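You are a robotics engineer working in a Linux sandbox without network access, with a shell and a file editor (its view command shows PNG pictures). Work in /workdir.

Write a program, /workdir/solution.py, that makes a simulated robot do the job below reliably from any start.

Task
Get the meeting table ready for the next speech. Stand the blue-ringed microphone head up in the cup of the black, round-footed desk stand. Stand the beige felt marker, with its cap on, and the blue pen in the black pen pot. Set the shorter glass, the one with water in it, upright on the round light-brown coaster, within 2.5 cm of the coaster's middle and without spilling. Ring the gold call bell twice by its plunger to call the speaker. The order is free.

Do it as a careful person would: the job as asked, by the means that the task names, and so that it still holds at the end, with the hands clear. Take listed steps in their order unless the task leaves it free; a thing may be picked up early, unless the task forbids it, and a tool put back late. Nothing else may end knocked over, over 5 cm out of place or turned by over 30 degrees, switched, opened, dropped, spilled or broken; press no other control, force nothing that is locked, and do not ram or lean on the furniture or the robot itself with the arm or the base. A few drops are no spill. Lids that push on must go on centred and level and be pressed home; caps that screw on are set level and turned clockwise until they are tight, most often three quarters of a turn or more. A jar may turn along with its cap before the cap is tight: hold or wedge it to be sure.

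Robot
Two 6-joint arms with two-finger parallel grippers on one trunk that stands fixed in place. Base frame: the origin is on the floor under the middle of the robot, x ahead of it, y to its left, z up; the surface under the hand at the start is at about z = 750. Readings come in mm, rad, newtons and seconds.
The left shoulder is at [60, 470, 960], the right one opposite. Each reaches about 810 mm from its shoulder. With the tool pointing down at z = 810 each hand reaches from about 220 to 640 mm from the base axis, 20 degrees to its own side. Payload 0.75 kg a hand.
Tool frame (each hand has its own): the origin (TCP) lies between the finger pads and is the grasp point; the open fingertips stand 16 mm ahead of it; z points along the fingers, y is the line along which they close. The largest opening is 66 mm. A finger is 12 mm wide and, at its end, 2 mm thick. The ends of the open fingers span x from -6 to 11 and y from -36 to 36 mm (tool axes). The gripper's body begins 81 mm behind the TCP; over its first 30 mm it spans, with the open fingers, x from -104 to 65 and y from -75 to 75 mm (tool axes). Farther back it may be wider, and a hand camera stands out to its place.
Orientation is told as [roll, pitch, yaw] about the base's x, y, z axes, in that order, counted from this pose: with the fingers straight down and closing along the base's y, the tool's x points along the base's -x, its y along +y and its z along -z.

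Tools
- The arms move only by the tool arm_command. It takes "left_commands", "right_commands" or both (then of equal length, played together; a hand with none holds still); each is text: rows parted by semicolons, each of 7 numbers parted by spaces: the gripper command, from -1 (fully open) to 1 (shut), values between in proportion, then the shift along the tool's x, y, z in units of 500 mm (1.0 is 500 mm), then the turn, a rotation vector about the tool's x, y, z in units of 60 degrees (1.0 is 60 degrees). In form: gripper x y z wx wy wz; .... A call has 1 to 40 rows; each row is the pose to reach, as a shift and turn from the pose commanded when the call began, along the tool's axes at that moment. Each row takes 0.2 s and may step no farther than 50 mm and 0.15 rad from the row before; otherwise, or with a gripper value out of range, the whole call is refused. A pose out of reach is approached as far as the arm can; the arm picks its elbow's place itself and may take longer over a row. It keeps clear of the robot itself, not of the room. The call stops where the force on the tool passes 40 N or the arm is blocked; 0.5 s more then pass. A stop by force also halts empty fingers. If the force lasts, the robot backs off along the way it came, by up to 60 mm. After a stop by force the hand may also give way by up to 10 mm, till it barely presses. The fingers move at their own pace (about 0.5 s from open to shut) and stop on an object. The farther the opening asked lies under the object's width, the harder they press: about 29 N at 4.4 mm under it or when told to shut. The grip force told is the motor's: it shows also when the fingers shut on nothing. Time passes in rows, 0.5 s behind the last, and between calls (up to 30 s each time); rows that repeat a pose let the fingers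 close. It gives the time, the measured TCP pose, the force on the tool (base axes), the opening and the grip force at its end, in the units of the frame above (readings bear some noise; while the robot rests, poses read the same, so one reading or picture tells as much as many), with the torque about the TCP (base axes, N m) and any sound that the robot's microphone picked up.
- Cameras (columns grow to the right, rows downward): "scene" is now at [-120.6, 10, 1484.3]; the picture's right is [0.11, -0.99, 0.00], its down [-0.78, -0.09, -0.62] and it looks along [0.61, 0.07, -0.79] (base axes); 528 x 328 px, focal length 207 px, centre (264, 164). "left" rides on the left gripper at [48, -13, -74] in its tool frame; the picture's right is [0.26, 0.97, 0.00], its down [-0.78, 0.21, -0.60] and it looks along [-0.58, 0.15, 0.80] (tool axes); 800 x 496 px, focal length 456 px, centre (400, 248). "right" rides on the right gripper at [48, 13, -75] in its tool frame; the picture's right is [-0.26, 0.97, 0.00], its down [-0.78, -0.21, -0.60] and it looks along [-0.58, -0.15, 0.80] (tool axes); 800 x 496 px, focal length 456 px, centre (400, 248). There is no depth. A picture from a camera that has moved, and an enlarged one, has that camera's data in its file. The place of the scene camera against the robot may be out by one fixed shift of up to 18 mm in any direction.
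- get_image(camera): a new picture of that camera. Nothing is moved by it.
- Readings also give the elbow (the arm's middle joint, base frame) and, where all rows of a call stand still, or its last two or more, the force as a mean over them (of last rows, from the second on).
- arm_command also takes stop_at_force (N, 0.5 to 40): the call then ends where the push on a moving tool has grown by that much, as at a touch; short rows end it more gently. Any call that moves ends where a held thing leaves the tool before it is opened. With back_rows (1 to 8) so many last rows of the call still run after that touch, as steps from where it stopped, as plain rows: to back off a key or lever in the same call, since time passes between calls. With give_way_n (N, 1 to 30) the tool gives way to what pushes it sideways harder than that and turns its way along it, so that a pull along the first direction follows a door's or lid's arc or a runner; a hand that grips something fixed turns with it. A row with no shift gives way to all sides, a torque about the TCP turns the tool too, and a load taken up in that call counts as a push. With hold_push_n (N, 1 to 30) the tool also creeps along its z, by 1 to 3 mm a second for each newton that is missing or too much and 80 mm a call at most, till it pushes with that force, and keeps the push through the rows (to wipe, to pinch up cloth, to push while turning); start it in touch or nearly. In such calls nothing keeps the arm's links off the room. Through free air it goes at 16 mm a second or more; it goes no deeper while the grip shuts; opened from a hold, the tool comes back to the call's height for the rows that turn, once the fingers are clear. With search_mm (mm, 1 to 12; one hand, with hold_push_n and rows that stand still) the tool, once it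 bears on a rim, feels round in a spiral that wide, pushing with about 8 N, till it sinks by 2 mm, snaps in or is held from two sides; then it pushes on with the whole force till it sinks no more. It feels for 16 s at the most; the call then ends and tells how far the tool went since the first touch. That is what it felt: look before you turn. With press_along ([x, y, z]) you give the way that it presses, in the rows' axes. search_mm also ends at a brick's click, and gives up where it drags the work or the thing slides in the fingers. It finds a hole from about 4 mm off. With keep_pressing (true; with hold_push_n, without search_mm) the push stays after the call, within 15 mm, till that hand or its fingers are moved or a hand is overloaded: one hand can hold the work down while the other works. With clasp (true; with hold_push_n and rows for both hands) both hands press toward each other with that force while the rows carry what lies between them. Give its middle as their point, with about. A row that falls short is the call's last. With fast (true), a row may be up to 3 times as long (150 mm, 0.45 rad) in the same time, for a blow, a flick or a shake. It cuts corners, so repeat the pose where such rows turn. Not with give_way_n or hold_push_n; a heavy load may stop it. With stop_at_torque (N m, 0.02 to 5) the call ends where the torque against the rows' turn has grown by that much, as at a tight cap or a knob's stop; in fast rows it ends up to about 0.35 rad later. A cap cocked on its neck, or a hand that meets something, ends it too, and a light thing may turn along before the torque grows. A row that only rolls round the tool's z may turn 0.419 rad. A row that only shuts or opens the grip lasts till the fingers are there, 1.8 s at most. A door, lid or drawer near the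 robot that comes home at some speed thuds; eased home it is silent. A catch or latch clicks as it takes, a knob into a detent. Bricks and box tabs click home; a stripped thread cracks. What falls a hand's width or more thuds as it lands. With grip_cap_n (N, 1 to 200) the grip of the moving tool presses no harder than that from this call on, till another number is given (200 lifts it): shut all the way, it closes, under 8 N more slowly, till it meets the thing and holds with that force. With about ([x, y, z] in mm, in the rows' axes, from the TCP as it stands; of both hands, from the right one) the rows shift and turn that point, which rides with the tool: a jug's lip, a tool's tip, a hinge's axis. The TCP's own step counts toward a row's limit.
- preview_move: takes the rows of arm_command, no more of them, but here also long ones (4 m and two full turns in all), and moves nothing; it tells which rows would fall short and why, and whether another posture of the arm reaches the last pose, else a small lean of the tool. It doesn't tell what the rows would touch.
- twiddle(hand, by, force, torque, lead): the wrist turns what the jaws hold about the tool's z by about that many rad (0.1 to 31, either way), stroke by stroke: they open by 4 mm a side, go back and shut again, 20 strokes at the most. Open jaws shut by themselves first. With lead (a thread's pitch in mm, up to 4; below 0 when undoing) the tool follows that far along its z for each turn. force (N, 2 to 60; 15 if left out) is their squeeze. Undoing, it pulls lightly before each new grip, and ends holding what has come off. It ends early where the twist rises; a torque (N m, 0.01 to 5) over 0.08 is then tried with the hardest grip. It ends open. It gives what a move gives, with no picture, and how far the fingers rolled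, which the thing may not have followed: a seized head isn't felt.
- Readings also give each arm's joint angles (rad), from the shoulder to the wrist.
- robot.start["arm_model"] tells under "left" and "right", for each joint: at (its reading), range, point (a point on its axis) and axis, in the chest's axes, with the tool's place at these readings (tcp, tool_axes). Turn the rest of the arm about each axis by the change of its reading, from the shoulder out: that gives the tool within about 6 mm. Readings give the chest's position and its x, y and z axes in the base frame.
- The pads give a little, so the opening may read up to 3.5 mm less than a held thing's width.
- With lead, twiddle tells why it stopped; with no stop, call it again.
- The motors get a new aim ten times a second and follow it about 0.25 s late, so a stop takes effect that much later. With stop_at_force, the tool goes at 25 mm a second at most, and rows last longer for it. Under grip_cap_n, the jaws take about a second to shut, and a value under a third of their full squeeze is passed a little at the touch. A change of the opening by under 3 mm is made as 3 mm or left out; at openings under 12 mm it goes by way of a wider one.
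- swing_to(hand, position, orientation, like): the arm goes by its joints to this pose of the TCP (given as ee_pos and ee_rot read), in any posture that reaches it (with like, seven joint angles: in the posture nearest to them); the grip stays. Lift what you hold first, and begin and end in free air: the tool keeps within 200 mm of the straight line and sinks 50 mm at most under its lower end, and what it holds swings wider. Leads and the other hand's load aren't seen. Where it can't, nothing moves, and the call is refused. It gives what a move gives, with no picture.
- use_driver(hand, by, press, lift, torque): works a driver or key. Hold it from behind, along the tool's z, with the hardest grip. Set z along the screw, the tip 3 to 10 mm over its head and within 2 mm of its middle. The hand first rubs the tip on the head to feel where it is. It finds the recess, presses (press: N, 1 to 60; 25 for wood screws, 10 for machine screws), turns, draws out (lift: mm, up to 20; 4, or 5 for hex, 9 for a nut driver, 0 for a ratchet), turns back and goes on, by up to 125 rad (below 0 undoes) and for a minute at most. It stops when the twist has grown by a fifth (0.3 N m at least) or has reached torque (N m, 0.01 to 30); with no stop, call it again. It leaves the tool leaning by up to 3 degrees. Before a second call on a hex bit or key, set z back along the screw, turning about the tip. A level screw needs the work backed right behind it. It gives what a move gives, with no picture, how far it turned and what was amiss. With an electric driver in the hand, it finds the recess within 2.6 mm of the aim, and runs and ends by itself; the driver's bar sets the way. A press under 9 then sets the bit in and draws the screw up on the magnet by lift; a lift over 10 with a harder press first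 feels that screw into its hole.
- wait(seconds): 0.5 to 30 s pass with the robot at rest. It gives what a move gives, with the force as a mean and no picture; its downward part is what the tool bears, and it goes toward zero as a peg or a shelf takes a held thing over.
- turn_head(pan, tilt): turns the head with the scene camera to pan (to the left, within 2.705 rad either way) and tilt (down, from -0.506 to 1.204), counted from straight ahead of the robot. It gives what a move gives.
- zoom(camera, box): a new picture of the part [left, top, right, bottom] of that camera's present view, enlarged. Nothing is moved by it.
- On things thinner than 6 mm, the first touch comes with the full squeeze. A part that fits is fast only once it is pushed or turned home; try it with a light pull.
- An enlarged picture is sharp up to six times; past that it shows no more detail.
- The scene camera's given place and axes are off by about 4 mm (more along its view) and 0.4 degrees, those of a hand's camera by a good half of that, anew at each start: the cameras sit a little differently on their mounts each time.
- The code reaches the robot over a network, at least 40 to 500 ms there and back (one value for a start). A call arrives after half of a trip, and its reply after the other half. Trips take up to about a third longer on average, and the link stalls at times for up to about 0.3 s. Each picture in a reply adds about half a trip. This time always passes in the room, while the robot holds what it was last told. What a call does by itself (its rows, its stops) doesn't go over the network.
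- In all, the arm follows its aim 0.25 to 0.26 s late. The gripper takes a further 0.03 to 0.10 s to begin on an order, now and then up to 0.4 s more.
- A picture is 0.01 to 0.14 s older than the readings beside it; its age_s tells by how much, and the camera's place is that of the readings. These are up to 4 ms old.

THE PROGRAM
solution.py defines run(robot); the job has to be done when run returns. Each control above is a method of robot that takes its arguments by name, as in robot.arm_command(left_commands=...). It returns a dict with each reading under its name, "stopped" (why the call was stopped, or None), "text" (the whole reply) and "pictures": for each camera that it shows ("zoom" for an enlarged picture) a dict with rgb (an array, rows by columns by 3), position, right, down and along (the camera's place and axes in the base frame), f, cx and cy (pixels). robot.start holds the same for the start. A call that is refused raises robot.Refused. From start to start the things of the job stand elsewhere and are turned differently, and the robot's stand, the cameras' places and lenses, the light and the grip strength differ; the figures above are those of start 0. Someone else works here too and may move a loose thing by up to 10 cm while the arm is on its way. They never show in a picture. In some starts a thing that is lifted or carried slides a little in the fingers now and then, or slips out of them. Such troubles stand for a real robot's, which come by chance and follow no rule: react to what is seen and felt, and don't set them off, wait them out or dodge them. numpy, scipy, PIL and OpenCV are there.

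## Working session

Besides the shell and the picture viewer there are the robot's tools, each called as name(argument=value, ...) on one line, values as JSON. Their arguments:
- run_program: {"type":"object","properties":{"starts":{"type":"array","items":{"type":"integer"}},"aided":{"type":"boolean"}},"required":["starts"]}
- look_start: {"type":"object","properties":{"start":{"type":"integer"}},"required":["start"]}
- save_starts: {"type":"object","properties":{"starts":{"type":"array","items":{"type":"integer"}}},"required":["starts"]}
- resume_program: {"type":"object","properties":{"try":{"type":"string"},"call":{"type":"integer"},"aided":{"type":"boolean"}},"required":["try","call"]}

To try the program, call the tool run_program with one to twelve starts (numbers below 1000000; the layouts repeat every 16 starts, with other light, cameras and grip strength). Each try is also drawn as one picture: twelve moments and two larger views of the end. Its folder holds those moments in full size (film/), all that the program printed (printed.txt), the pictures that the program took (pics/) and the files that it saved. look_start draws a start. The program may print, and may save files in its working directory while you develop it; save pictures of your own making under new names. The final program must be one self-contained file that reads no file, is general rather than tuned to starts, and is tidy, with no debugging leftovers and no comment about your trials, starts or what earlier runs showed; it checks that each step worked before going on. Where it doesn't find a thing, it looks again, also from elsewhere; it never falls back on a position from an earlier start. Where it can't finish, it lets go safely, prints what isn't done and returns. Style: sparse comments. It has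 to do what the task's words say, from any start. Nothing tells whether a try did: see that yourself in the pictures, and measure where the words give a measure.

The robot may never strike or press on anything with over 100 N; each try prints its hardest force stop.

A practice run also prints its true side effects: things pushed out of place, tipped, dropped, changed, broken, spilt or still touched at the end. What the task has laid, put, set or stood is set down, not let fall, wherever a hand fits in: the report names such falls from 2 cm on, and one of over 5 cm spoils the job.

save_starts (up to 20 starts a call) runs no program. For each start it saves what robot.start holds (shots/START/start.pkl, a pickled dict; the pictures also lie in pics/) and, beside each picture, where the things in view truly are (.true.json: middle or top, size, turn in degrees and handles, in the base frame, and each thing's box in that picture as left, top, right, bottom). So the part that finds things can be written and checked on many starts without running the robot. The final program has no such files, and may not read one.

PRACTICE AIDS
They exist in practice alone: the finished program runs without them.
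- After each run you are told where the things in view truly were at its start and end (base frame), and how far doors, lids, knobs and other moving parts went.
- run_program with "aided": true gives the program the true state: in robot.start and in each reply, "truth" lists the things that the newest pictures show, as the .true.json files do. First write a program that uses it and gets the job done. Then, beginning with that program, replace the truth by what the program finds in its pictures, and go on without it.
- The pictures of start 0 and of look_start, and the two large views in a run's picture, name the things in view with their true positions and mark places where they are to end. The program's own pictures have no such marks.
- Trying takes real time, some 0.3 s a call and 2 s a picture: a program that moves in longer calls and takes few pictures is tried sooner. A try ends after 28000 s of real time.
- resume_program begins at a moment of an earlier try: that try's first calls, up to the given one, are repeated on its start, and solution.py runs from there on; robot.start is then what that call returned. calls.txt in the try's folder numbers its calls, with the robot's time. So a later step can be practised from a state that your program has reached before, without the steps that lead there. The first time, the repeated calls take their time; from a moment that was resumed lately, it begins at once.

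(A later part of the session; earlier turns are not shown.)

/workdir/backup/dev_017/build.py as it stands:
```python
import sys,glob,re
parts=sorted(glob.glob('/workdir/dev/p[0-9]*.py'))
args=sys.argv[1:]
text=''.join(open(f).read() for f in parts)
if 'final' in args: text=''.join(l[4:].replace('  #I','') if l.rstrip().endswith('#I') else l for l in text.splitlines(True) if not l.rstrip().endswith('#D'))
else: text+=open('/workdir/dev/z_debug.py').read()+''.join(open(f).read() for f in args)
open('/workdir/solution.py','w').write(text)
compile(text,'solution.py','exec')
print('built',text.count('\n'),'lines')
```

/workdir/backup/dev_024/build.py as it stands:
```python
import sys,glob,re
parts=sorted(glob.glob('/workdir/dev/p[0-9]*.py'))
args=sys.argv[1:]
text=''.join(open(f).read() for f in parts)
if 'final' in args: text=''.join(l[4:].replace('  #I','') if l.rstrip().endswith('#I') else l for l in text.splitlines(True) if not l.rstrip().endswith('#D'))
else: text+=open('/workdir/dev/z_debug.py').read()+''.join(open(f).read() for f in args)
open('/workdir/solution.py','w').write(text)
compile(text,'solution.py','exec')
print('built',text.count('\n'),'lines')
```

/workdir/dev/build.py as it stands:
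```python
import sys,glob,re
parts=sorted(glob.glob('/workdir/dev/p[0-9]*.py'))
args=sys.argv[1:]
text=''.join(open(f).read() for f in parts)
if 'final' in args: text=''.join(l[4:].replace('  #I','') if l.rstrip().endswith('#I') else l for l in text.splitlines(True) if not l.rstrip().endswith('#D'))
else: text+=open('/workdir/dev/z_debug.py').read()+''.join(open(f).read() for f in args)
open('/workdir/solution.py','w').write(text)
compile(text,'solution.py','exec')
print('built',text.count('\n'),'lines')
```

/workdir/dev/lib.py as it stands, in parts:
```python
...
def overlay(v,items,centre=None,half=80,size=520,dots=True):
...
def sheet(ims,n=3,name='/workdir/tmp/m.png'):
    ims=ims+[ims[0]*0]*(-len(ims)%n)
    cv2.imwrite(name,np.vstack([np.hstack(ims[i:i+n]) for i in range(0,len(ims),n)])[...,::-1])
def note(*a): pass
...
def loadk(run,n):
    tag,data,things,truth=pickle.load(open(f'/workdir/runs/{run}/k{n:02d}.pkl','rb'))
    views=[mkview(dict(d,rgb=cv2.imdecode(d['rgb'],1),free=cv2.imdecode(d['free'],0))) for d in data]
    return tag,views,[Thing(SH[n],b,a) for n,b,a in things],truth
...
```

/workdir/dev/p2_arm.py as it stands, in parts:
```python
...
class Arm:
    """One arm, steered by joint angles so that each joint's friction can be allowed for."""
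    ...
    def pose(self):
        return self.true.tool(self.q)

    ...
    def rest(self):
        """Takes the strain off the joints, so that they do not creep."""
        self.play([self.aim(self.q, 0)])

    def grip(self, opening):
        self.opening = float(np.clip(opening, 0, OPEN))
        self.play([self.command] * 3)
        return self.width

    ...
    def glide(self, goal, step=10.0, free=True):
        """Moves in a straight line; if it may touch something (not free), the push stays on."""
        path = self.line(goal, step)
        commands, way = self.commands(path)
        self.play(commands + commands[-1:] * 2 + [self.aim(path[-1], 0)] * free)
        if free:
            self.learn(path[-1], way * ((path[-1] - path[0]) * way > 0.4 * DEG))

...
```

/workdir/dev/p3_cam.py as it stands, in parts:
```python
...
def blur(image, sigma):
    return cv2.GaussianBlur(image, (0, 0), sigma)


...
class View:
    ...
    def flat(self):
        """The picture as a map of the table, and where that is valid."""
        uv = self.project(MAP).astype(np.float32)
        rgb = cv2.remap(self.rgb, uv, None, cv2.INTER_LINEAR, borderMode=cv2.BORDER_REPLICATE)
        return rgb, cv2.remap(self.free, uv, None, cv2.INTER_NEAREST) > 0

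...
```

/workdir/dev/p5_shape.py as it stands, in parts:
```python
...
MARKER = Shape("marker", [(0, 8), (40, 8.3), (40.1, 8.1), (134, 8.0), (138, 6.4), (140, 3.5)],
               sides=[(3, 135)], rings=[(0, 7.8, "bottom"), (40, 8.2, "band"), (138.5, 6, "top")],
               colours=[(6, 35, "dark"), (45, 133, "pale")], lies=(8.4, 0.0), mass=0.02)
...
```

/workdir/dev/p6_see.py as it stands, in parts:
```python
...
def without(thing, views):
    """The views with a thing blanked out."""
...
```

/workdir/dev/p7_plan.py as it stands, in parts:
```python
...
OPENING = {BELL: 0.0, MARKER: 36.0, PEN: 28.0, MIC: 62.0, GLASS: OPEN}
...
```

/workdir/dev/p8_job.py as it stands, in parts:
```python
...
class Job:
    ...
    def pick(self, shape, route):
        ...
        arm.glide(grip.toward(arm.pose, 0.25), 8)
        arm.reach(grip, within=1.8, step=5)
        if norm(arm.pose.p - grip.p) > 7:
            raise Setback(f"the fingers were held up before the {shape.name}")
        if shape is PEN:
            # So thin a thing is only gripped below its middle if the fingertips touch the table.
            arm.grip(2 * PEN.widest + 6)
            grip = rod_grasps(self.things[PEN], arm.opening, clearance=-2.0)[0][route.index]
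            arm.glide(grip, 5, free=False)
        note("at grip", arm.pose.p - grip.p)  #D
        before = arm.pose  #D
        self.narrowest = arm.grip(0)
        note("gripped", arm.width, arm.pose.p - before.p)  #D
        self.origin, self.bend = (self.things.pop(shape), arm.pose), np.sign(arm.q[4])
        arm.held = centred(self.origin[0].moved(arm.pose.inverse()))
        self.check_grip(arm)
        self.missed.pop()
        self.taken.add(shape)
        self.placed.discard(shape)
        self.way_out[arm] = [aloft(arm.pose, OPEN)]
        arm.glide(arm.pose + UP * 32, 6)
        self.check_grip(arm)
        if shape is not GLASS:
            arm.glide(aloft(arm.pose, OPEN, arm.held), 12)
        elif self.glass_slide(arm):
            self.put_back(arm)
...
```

View /workdir/tmp/m.png

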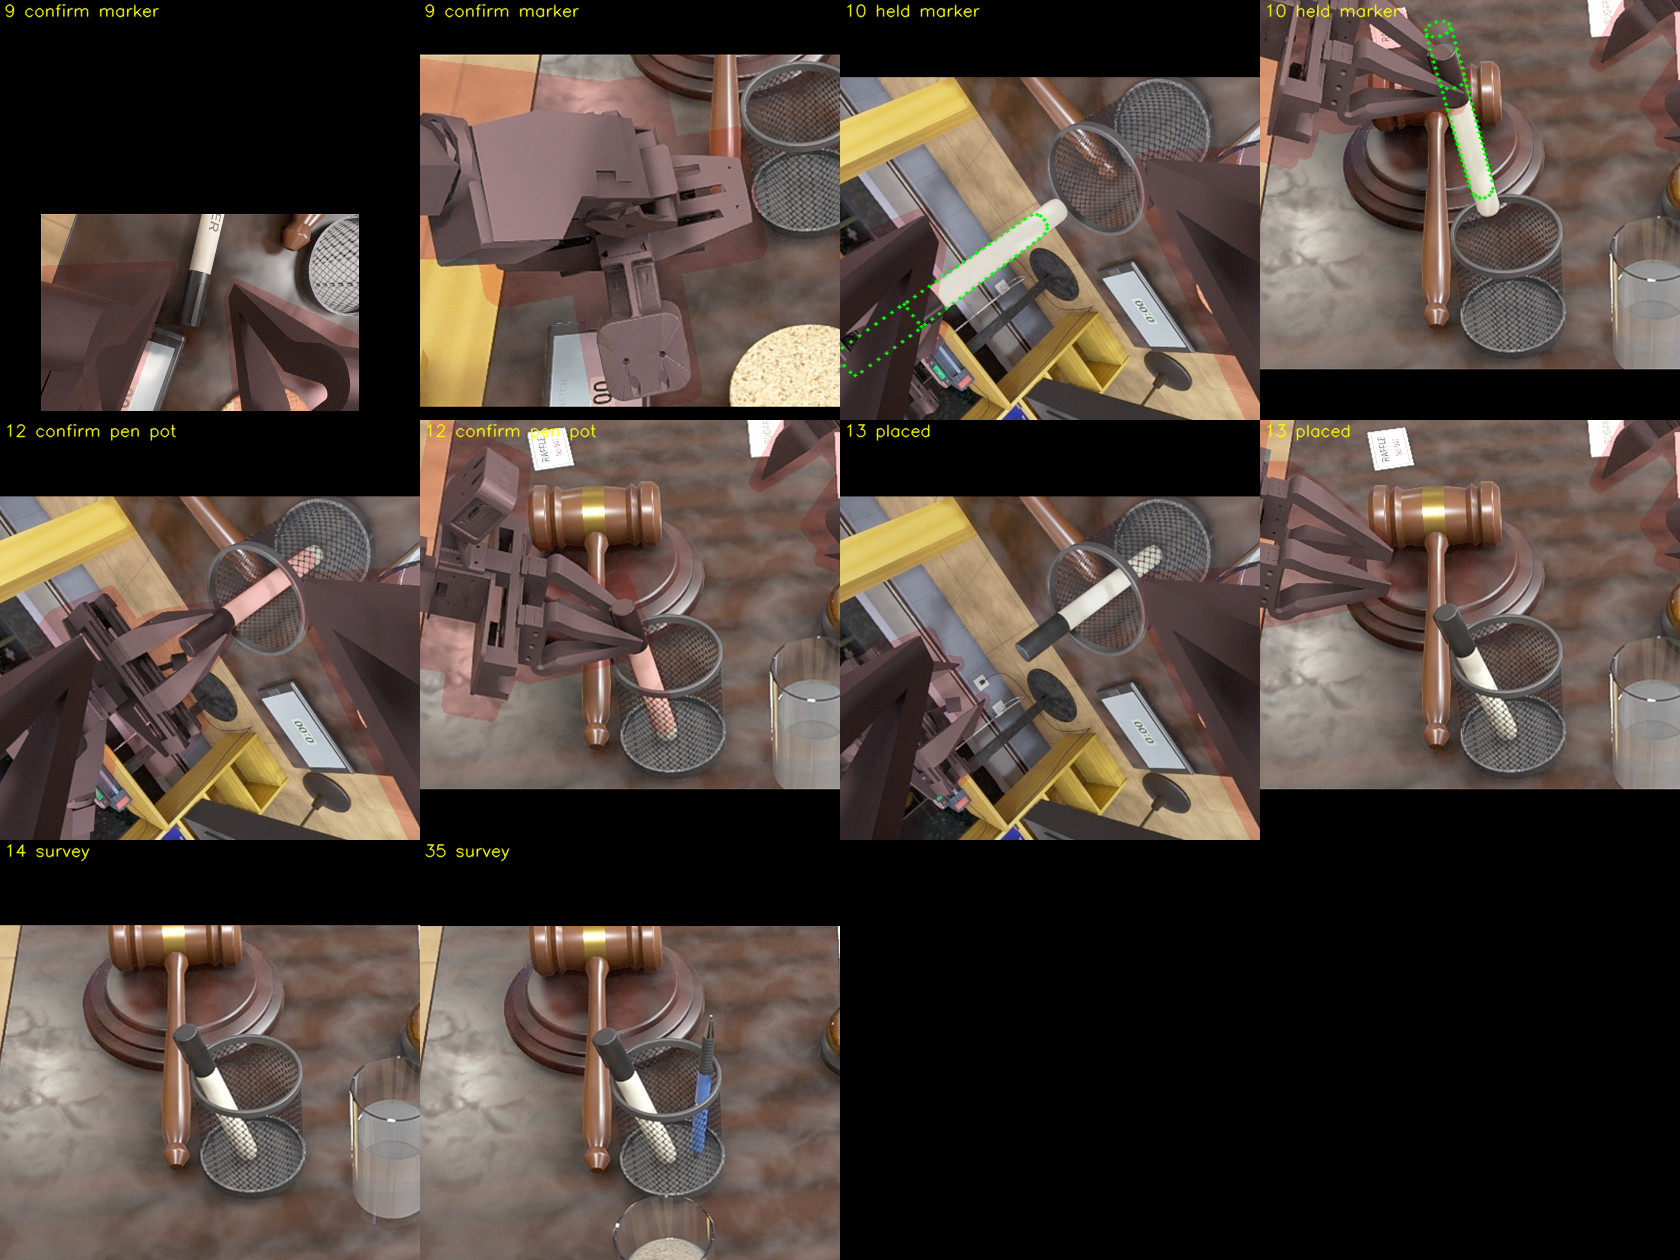

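```bash
cd /workdir && grep -E 'locate pen ' runs/025_start46/out.txt | grep -v pot | cut -c1-170; python -c "
exec(open('dev/lib.py').read())
ims=[]
for k in (4,7,14):
    tag,views,things,_=loadk('025_start46',k)
    im=overlay(views[0],[],centre=np.array([450,-200,760.]),half=330,size=560,dots=False)
    cv2.putText(im,f'{k} {tag}',(4,16),0,.55,(255,255,0),1,cv2.LINE_AA);ims.append(im)
sheet(ims,3)
"; cat dev/probe_rel.py
```

```text
 137 c64    72s locate pen 0.46 [(array([ 527.5, -172.5,  755.2]), 0.46)]
 276 c97   129s locate pen 0.46 [(array([ 527.5, -172.5,  755.2]), 0.46), (array([ 527.5, -172.5,  755.2]), 0.46)]
 577 c127  205s locate pen 0.13 [(array([ 534.1, -160.2,  755.2]), 0.02)]
 924 c183  331s locate pen 0.12 []
1120 c235  425s locate pen 0.13 []
1137 c238  440s locate pen None []
1149 c242  446s locate pen None []
1161 c246  452s locate pen 0.3 [(array([ 396.9, -467.4,  755.2]), 0.3)]
1359 c296  549s locate pen 0.07 [(array([534.2, -18.6, 896.4]), 0.15)]


def run(robot):
    def tell(tag):
        r = robot.get_image(camera='scene')
        for t in r['truth']:
            if t['name'] == 'water glass': print(tag, t['centre'], t.get('yaw'), {k: v for k, v in t.items() if k not in ('name', 'centre', 'yaw', 'box')})
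        print('   ', r['text'][:0], np.round(arm.pose.p, 1), np.round(np.degrees(arm.q), 2), arm.width)
    arm = Arm(robot, 'left')
    tell('resumed')
    robot.get_image(camera='left')
```

View /workdir/tmp/m.png

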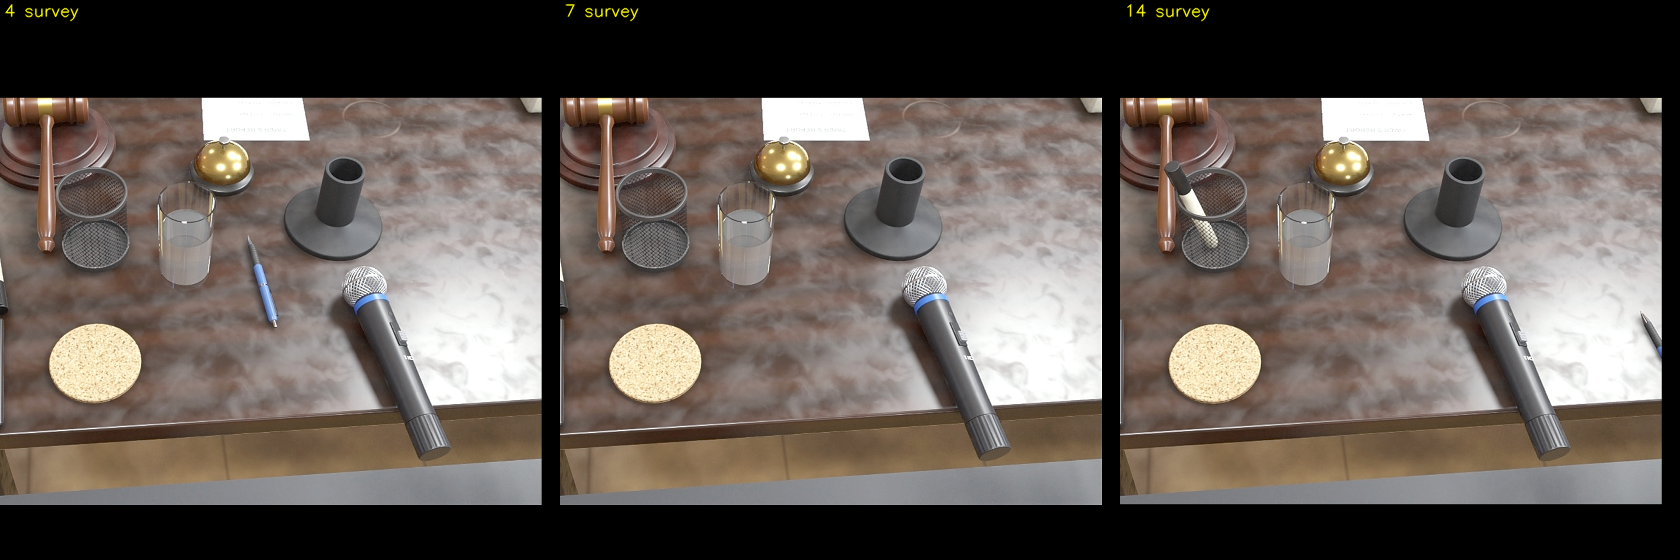

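```bash
cd /workdir && cat > dev/probe_grip.py <<'E'


def run(robot):
    print(robot.start['text'][:900])
    arm = Arm(robot, 'right')
    def rows(opening, n=3, dz=0):
        r = robot.arm_command(right_commands=';'.join([f'{1-2*opening/66} 0 0 {dz/500} 0 0 0'] * n))
        print(opening, r['stopped'], r['right_ee_pos'], r['right_ft_force'], r['right_width'], r['right_finger_force'])
    rows(16.4)
    rows(12)
    rows(0)
E
python dev/build.py dev/probe_grip.py
```

```text
built 1811 lines
```

resume_program(try="025_start46", call=113)

```text
start 46: the program ran to its end; ended at 199 s after 3 calls; force stops 0; side effects: blue pen is still touched; picture: runs/026_start46/film.png
truly, at the start (base frame, mm): blue-ringed microphone middle [349.0, -296.0, 770.0], turned 91.0 degrees; cup of the desk stand top [550.0, -280.0, 770.0], turned 0.0 degrees; felt marker middle [511.0, 143.0, 758.0], turned -79.0 degrees; pen middle [463.0, -176.0, 755.0], turned 5.0 degrees; water glass middle [485.0, -85.0, 810.0], turned -92.0 degrees; coaster middle [361.0, 24.0, 753.0], turned 132.0 degrees; bell plunger middle [650.0, -150.0, 809.0], slid to -0.0 (shut 0.0, open 6.0); mobile phone middle [355.0, 158.0, 755.0], turned 3.0 degrees; phone stopwatch key middle [416.0, 161.0, 761.0], slid to -0.0 (shut 0.0, open 1.0); marker cap middle [454.0, 133.0, 760.0], turned -79.0 degrees; pen pot middle [530.0, 20.0, 799.0], turned 0.0 degrees; microphone desk stand middle [550.0, -280.0, 797.0], turned 0.0 degrees; blue microphone's battery cap middle [240.0, -310.0, 764.0], turned 91.0 degrees; call bell middle [650.0, -150.0, 773.0], turned 0.0 degrees; wooden gavel middle [646.0, 80.0, 786.0], turned 0.0 degrees; sound block middle [720.0, 78.0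, 764.0], turned 0.0 degrees
truly, at the end (base frame, mm): blue-ringed microphone middle [349.0, -296.0, 770.0], turned 91.0 degrees; cup of the desk stand top [550.0, -280.0, 770.0], turned 0.0 degrees; felt marker middle [511.0, 143.0, 758.0], turned -79.0 degrees; pen pot top [530.0, 20.0, 754.0], turned 0.0 degrees; pen middle [465.0, -175.0, 755.0], turned 5.0 degrees; water glass middle [485.0, -85.0, 810.0], turned -92.0 degrees; coaster middle [361.0, 24.0, 753.0], turned 132.0 degrees; microphone desk stand middle [550.0, -280.0, 797.0], turned 0.0 degrees; blue microphone's battery cap middle [240.0, -310.0, 764.0], turned 91.0 degrees; pen pot middle [530.0, 20.0, 799.0], turned 0.0 degrees; call bell middle [651.0, -150.0, 773.0], turned 0.0 degrees; marker cap middle [454.0, 133.0, 760.0], turned -79.0 degrees; phone stopwatch key middle [416.0, 161.0, 761.0], slid to -0.0 (shut 0.0, open 1.0); mobile phone middle [355.0, 158.0, 755.0], turned 3.0 degrees; sound block middle [720.0, 78.0, 764.0], turned 0.0 degrees; wooden gavel middle [646.0, 80.0, 786.0], turned 0.0 degrees
truly, parts that move: bell plunger slides from 0 (shut) to 6 (open) mm: -0 at the start, -0 to 6 on the way, -0 at the end; phone stopwatch key slides from 0 (shut) to 1 (open) mm: -0 at the start, -0 to -0 on the way, -0 at the end
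time_s: 194.3
left_ee_pos: [281.8, 399.8, 1078.2]
left_ee_rot: [0.005, 0.012, -0.002]
left_ft_force: [-0.1, -1.1, 0.1]
left_mean force: [-0.17, -0.12, 0.24]
left_wrist_torque: [0.01, -0.01, -0.02]
left_width: 65.9
left_finger_force: 0.0
left_joint angles: [0.307, -0.407, 0.0, 1.915, -0.002, 1.648, 0.305]
left_elbow: [-0.8, 488.9, 1259.0]
right_ee_pos: [411.0, -184.9, 767.1]
right_ee_rot: [0.032, -0.688, 0.023]
right_ft_force: [-16.3, -12.8, 17.1]
right_mean force: [-17.22, -13.36, 17.17]
right_wrist_torque: [-0.11, 0.29, -0.05]
right_width: 16.7
right_finger_force: 2.5
right_joint angles: [0.888, 0.557, 0.0, 2.073, -1.574, 0.482, 2.3]
right_elbow: [191.9, -308.0, 1182.9]
right joints allow a turn about the tool's z of: [0.698, -5.236]
chest position: [-0.5, 0.2, 959.9]
chest axes: [[1.0, 0.0, 0.0004], [0.0, 1.0, 0.0], [-0.0004, 0.0, 1.0]]
head pan, tilt: [-0.082, 0.86]
16.4 None [411.4, -184.7, 767.1] [-16.6, -11.5, 15.9] 16.7 2.2
12 None [412.7, -184.2, 767.2] [-10.0, -9.0, 13.1] 12.0 1.9
0 None [413.9, -183.8, 767.3] [-9.5, -7.4, 11.3] 10.9 29.8
```

```bash
cd /workdir && for d in runs/017* runs/022* runs/024* runs/025*; do if grep -q -E 'thud|STOPPED|SETBACK|slid|crack' $d/out.txt; then echo "== $d"; grep -E 'thud|STOPPED|SETBACK|slid|crack' $d/out.txt | cut -c1-150 | head -12; fi; done
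```

```text
== runs/017_start18
 714 c156  302s SETBACK there is no way to set the marker in its place
 738 c163  303s SETBACK there is no way to set the marker in its place
 775 c170  315s SETBACK there is no way to set the marker in its place
== runs/017_start23
 376 c101  165s SETBACK the pen is not where it was
== runs/017_start27
 983 c232  438s glass slid 16.000000000000853
1017 c240  454s SETBACK the glass slid in the fingers
== runs/022_start26
 683 c174  281s SETBACK the marker is not in the left hand
== runs/022_start30
 898 c239  365s glass slid 28.000000000001563
 915 c242  372s glass slid 26.00000000000142
== runs/022_start31
 363 c115  167s     STOPPED arm_command stopped in row 14 (right hand): the held thing left the tool; the commanded pose is now the measured one
 364 c116  168s SETBACK the right arm was stopped in row 14 (right hand): the held thing left the tool; the commanded pose is now the measured one
1067 c285  449s SETBACK the pen was not found
== runs/022_start34
 771 c209  310s SETBACK the marker cannot be reached
 815 c218  310s SETBACK the marker cannot be reached
1142 c293  444s SETBACK the marker cannot be reached
1187 c302  444s SETBACK the marker cannot be reached
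1231 c311  444s SETBACK the marker cannot be reached
1273 c320  444s SETBACK the marker cannot be reached
1314 c329  444s SETBACK the marker cannot be reached
1362 c338  444s SETBACK the marker cannot be reached
== runs/022_start50
 475 c109  191s     STOPPED arm_command stopped in row 8 (right hand): the held thing left the tool; the commanded pose is now the measured one
 477 c110  192s SETBACK the right arm was stopped in row 8 (right hand): the held thing left the tool; the commanded pose is now the measured one
== runs/022_start66
 549 c157  226s SETBACK the pen is not where it was
1331 c360  536s SETBACK the pen cannot be reached
1364 c369  536s SETBACK the pen cannot be reached
1393 c378  536s SETBACK the pen cannot be reached
1419 c387  536s SETBACK the pen cannot be reached
1444 c396  536s SETBACK the pen cannot be reached
1471 c405  536s SETBACK the pen cannot be reached
== runs/024_start36
 978 c224  354s     heard: thud, thud
 978 c224  354s     STOPPED swing_to stopped (right hand): the held thing left the tool; the commanded pose is now the measured one
 979 c225  355s SETBACK the right arm was stopped (right hand): the held thing left the tool; the commanded pose is now the measured one
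1473 c369  591s SETBACK the microphone did not go in
== runs/024_start40
 982 c190  373s SETBACK the pen is not where it was
== runs/024_start82
 897 c168  325s     STOPPED arm_command stopped in row 8 (left hand): the held thing left the tool; the commanded pose is now the measured one
 898 c169  326s SETBACK the left arm was stopped in row 8 (left hand): the held thing left the tool; the commanded pose is now the measured one
== runs/025_start46
 533 c114  195s     STOPPED arm_command stopped in row 1 (right hand): the force on the tool passed its limit at 40 N (the readings are from after the
 535 c115  196s SETBACK the right arm was stopped in row 1 (right hand): the force on the tool passed its limit at 40 N (the readings are from after t
 807 c149  285s     heard: thud
== runs/025_start51
 540 c113  170s     heard: thud
 540 c113  170s     STOPPED swing_to stopped (right hand): the held thing left the tool; the commanded pose is now the measured one
 542 c114  171s SETBACK the right arm was stopped (right hand): the held thing left the tool; the commanded pose is now the measured one
 720 c142  237s     heard: thud
 720 c142  237s     STOPPED arm_command stopped in row 12 (left hand): the held thing left the tool; the commanded pose is now the measured one
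 721 c143  238s SETBACK the left arm was stopped in row 12 (left hand): the held thing left the tool; the commanded pose is now the measured one
1235 c234  417s SETBACK the fingers were held up before the marker
== runs/025_start53
 752 c163  273s     STOPPED arm_command stopped in row 8 (left hand): the held thing left the tool; the commanded pose is now the measured one
 753 c164  274s SETBACK the left arm was stopped in row 8 (left hand): the held thing left the tool; the commanded pose is now the measured one
```

```bash
cd /workdir && sed -n '/c142 /,/c270 /p' runs/025_start51/out.txt | grep -v -E 'locate (pen|desk|coas|bell|water|micro)|lower' | cut -c1-170
```

```text
 720 c142  237s     heard: thud
 720 c142  237s     STOPPED arm_command stopped in row 12 (left hand): the held thing left the tool; the commanded pose is now the measured one
 721 c143  238s SETBACK the left arm was stopped in row 12 (left hand): the held thing left the tool; the commanded pose is now the measured one
 769 c156  244s locate marker 0.44 [(array([378.7, 138.1, 758.4]), 0.44), (array([487.5,  48.6, 875.1]), 0.07)]
 772 c156  244s   kept 10 survey
 811 c156  244s urgency pen 2.0 8.5
 843 c156  244s plan pen left 1.97 [ 53.  47.  79. -37.  37.  87.] [ 0.5 -0.  -0.9]
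 894 c163  279s confirm pen [-0.1 -0.   0. ] 0.37 0.91 (array([-0.2, -0. ,  0. ]), 0.37)
 894 c163  279s   kept 11 confirm pen
 902 c166  284s confirm pen [-0.5 -0.   0. ] 0.25 0.89 (array([-3.8, -0.2,  0. ]), 0.26)
 903 c166  284s   kept 12 confirm pen
 918 c171  295s at grip [ 0.1 -0.1  2.5]
 921 c172  296s gripped 8.2 [ 1.4 -0.5 -0.6]
 934 c174  303s route 371 1.7 [33. 35. 83. 64. 31. 96.] [532.    9.3 870.5] [ 0.3 -0.7 -0.6]
 962 c184  315s held pen moved [-1.4  1.4  0.1] 7.052176024230306 scores 0.36 0.07 1.53
 962 c184  315s   kept 13 held pen
 963 c184  315s confirm pen pot [ 0.3 -2.5  0. ] 0.45 1.61 (array([ 0.3, -2.7,  0. ]), 0.45)
 963 c184  315s   kept 14 confirm pen pot
1015 c197  337s confirm pen pot [ 0.1 -0.4  0. ] 0.44 1.22 (array([ 0.1, -0.5,  0. ]), 0.44)
1015 c197  337s   kept 15 confirm pen pot
1039 c205  348s   kept 16 placed
1070 c219  358s locate marker 0.44 [(array([378.4, 138.3, 758.4]), 0.44), (array([378.5, 138.3, 758.4]), 0.44), (array([533.1,  48.2, 756.8]), 0.06)]
1071 c219  358s   kept 17 survey
1122 c219  358s urgency marker 2.4 3.9
1138 c219  358s plan marker left 2.36 [ 55.  36. 103. -48.  34. -80.] [ 0.5  0.1 -0.9]
1191 c224  395s confirm marker [-0.5 -1.5  0. ] 0.36 1.16 (array([-10.1,  -3.3,   0. ]), 0.4)
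1191 c224  395s   kept 18 confirm marker
1202 c227  400s confirm marker [-7.9 -2.1  0. ] 0.31 0.58 (array([-7.9, -2.4,  0. ]), 0.31)
1202 c227  400s   kept 19 confirm marker
1235 c234  417s SETBACK the fingers were held up before the marker
1262 c246  424s locate marker 0.44 [(array([382.2, 134. , 758.4]), 0.44), (array([373.4, 133. , 758.4]), 0.43), (array([533.2,  48.2, 756.8]), 0.06)]
1262 c246  424s   kept 20 survey
1264 c246  424s plan water glass left 0.85 [52. 50. 73. 66. 44. 77.] [-0.3 -0.7 -0.6]
1289 c253  440s confirm water glass [-0.9  0.5  0. ] 0.44 1.97 (array([-1.3,  0.7,  0. ]), 0.44)
1289 c253  440s   kept 21 confirm water glass
1303 c258  446s confirm water glass [ 0.3 -0.3  0. ] 0.41 1.59 (array([-1. ,  0.3,  0. ]), 0.41)
1303 c258  446s   kept 22 confirm water glass
1322 c263  458s at grip [ 0.6 -0.2 -1.4]
1325 c264  460s gripped 59.8 [-0.6 -0.  -0.4]
1332 c265  463s route 45 0.8 [32. 36. 91. 63. 57. 64.] [385.3  34.6 817.6] [-0.3 -0.7 -0.6]
1377 c276  479s confirm coaster [-0.2  0.3  0. ] 0.5 1.6 (array([-0.2,  0.4,  0. ]), 0.5)
1377 c276  479s   kept 23 confirm coaster
1429 c291  502s   kept 24 placed
1456 c303  510s locate marker 0.44 [(array([381.8, 134. , 758.4]), 0.44), (array([373.7, 132.8, 758.4]), 0.43), (array([529.9, -12.3, 756.8]), 0.06)]
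1457 c303  510s   kept 25 survey
1457 c303  510s plan microphone right 0.44 [ 29.  24. 119.  -1.  35.  22.] [ 0.1  0.  -1. ]
1476 c309  522s confirm microphone [-0.9  0.   0. ] 0.36 1.32 (array([-1.2, -0.1,  0. ]), 0.36)
1476 c309  522s   kept 26 confirm microphone
1488 c313  528s confirm microphone [0.6 0.4 0. ] 0.36 1.17 (array([0.8, 0.4, 0. ]), 0.36)
1488 c313  528s   kept 27 confirm microphone
1502 c318  540s at grip [ 0.6 -0.2  0.9]
1505 c319  542s gripped 35.7 [-0.9  0.   0.1]
1521 c321  548s route 9 0.36 [  -9.   47.   81.   86.   96. -131.] [ 544.6 -278.1  930.3] [ 0.  1. -0.]
1561 c333  561s held microphone moved [1.5 0.8 0. ] 0.7989456883752148 scores 0.34 0.25 1.02
1561 c333  561s   kept 28 held microphone
1562 c333  561s confirm desk stand [-0.7  0.3  0. ] 0.53 1.52 (array([-0.8,  0.4,  0. ]), 0.53)
1562 c333  561s   kept 29 confirm desk stand
1581 c338  568s held microphone moved [-0.3 -0.7 -1.7] 0.421516073834125 scores 0.34 0.3 1.08
1581 c338  568s   kept 30 held microphone
1581 c338  568s confirm desk stand [0.2 0.  0. ] 0.52 1.45 (array([0.2, 0.1, 0. ]), 0.52)
1581 c338  568s   kept 31 confirm desk stand
1644 c353  594s confirm desk stand [ 0.5 -0.2  0. ] 0.49 1.19 (array([ 0.5, -0.2,  0. ]), 0.49)
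1644 c353  594s   kept 32 confirm desk stand
1666 c361  606s   kept 33 placed
1693 c375  616s locate marker 0.44 [(array([382.3, 134.1, 758.4]), 0.44), (array([373.9, 132.8, 758.4]), 0.43), (array([533. ,  48.3, 756.8]), 0.06)]
1693 c375  616s   kept 34 survey
1706 c375  616s plan marker left 3.7 [34. 50. 68. 10. 60. 36.] [-0.1 -0.1 -1. ]
1737 c381  643s confirm marker [ 0.1 -0.3  0. ] 0.44 1.31 (array([ 0.2, -0.4,  0. ]), 0.44)
1737 c381  643s   kept 35 confirm marker
1744 c384  649s confirm marker [0. 0. 0.] 0.42 1.35 (array([0., 0., 0.]), 0.42)
1744 c384  649s   kept 36 confirm marker
1755 c388  659s at grip [-0.6 -0.1  0.8]
1757 c389  660s gripped 14.6 [0.1 0.1 0.1]
1769 c391  666s route 136 2.61 [ 21.  52.  93. -61. -77.  30.] [520.6  55.9 867.2] [ 0.2 -1.   0. ]
1800 c405  682s held marker moved [ 0.9 12.7 -3.2] 6.854522898687647 scores 0.51 0.13 1.25
1800 c405  682s   kept 37 held marker
1800 c405  682s confirm pen pot [ 0.7 -0.5  0. ] 0.4 1.64 (array([ 0.9, -0.6,  0. ]), 0.41)
1800 c405  682s   kept 38 confirm pen pot
1836 c417  702s confirm pen pot [ 0.3 -0.3  0. ] 0.38 1.34 (array([ 0.4, -0.4,  0. ]), 0.38)
1836 c417  702s   kept 39 confirm pen pot
1857 c425  715s locate marker 0.2 [(array([523. ,  26.2, 756.8]), 0.42)]
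1857 c425  715s   kept 40 placed
1883 c438  727s locate marker in pot 0.23 [521.5  26.  756.8] 0.4 [523.   26.2 756.8] 0.39
1884 c438  727s   kept 41 survey
1884 c438  727s end
```

```bash
cd /workdir && python -c "
exec(open('dev/lib.py').read())
ims=[]
for k in (10,18,19,20,35):
    tag,views,things,_=loadk('025_start51',k)
    for v in views:
        im=overlay(v,[(t.shape,t.base,t.axis) for t in things if t.shape is MARKER],centre=np.array([430,140,760.]),half=130,size=420)
        cv2.putText(im,f'{k} {tag}',(4,16),0,.55,(255,255,0),1,cv2.LINE_AA);ims.append(im)
sheet(ims,4)
"
```

```text
(no output)
```

View /workdir/tmp/m.png

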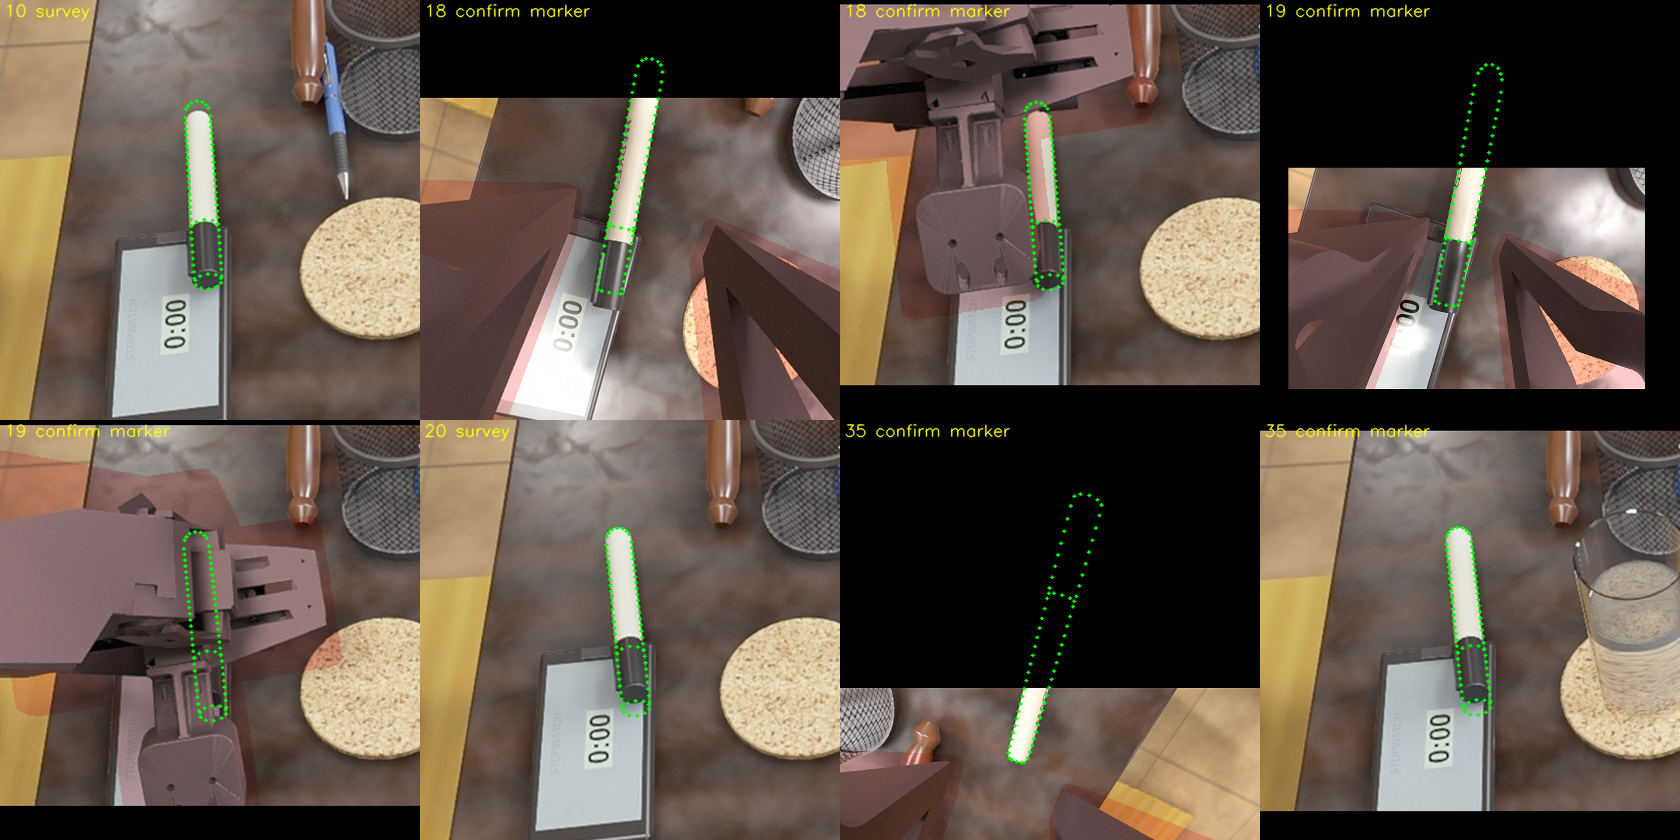

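```bash
cd /workdir && python - <<'E'
p='dev/p8_job.py'
s=open(p).read()
old='''            arm.glide(grip, 5, free=False)
        note("at grip", arm.pose.p - grip.p)  #D
        before = arm.pose  #D
        self.narrowest = arm.grip(0)
'''
new='''            arm.glide(grip, 5, free=False)
            arm.rest()
        note("at grip", arm.pose.p - grip.p)  #D
        before = arm.pose  #D
        try:
            self.narrowest = arm.grip(0)
        except Setback:
            arm.grip(OPENING[shape])
            raise
'''
assert old in s
open(p,'w').write(s.replace(old,new))
E
cat > dev/t_clut.py <<'E'
exec(open('/workdir/dev/lib.py').read())
ims=[]
for run,k in [('025_start51',10),('025_start46',1),('025_start52',1),('025_start54',1),('024_start36',19),('025_start49',1)]:
    tag,views,things,_=loadk(run,k)
    for t in things: views=without(t,views)
    rgb,valid=views[0].flat()
    f=rgb.astype(np.float32)/255
    level=blur(np.log(0.6*f[...,2]+0.4*f[...,1]+0.06),1.0)
    g=np.hypot(cv2.Sobel(level,-1,1,0),cv2.Sobel(level,-1,0,1))/8
    im=rgb.copy(); im[~valid]//=3
    im[(g>0.055)&valid]=(255,255,0); im[(g>0.09)&valid]=(255,0,0)
    ims.append(cv2.resize(np.ascontiguousarray(im[::-1,::-1][80:]),None,fx=.7,fy=.7,interpolation=cv2.INTER_AREA))
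sheet(ims,3)
E
python dev/t_clut.py
```

```text
(no output)
```

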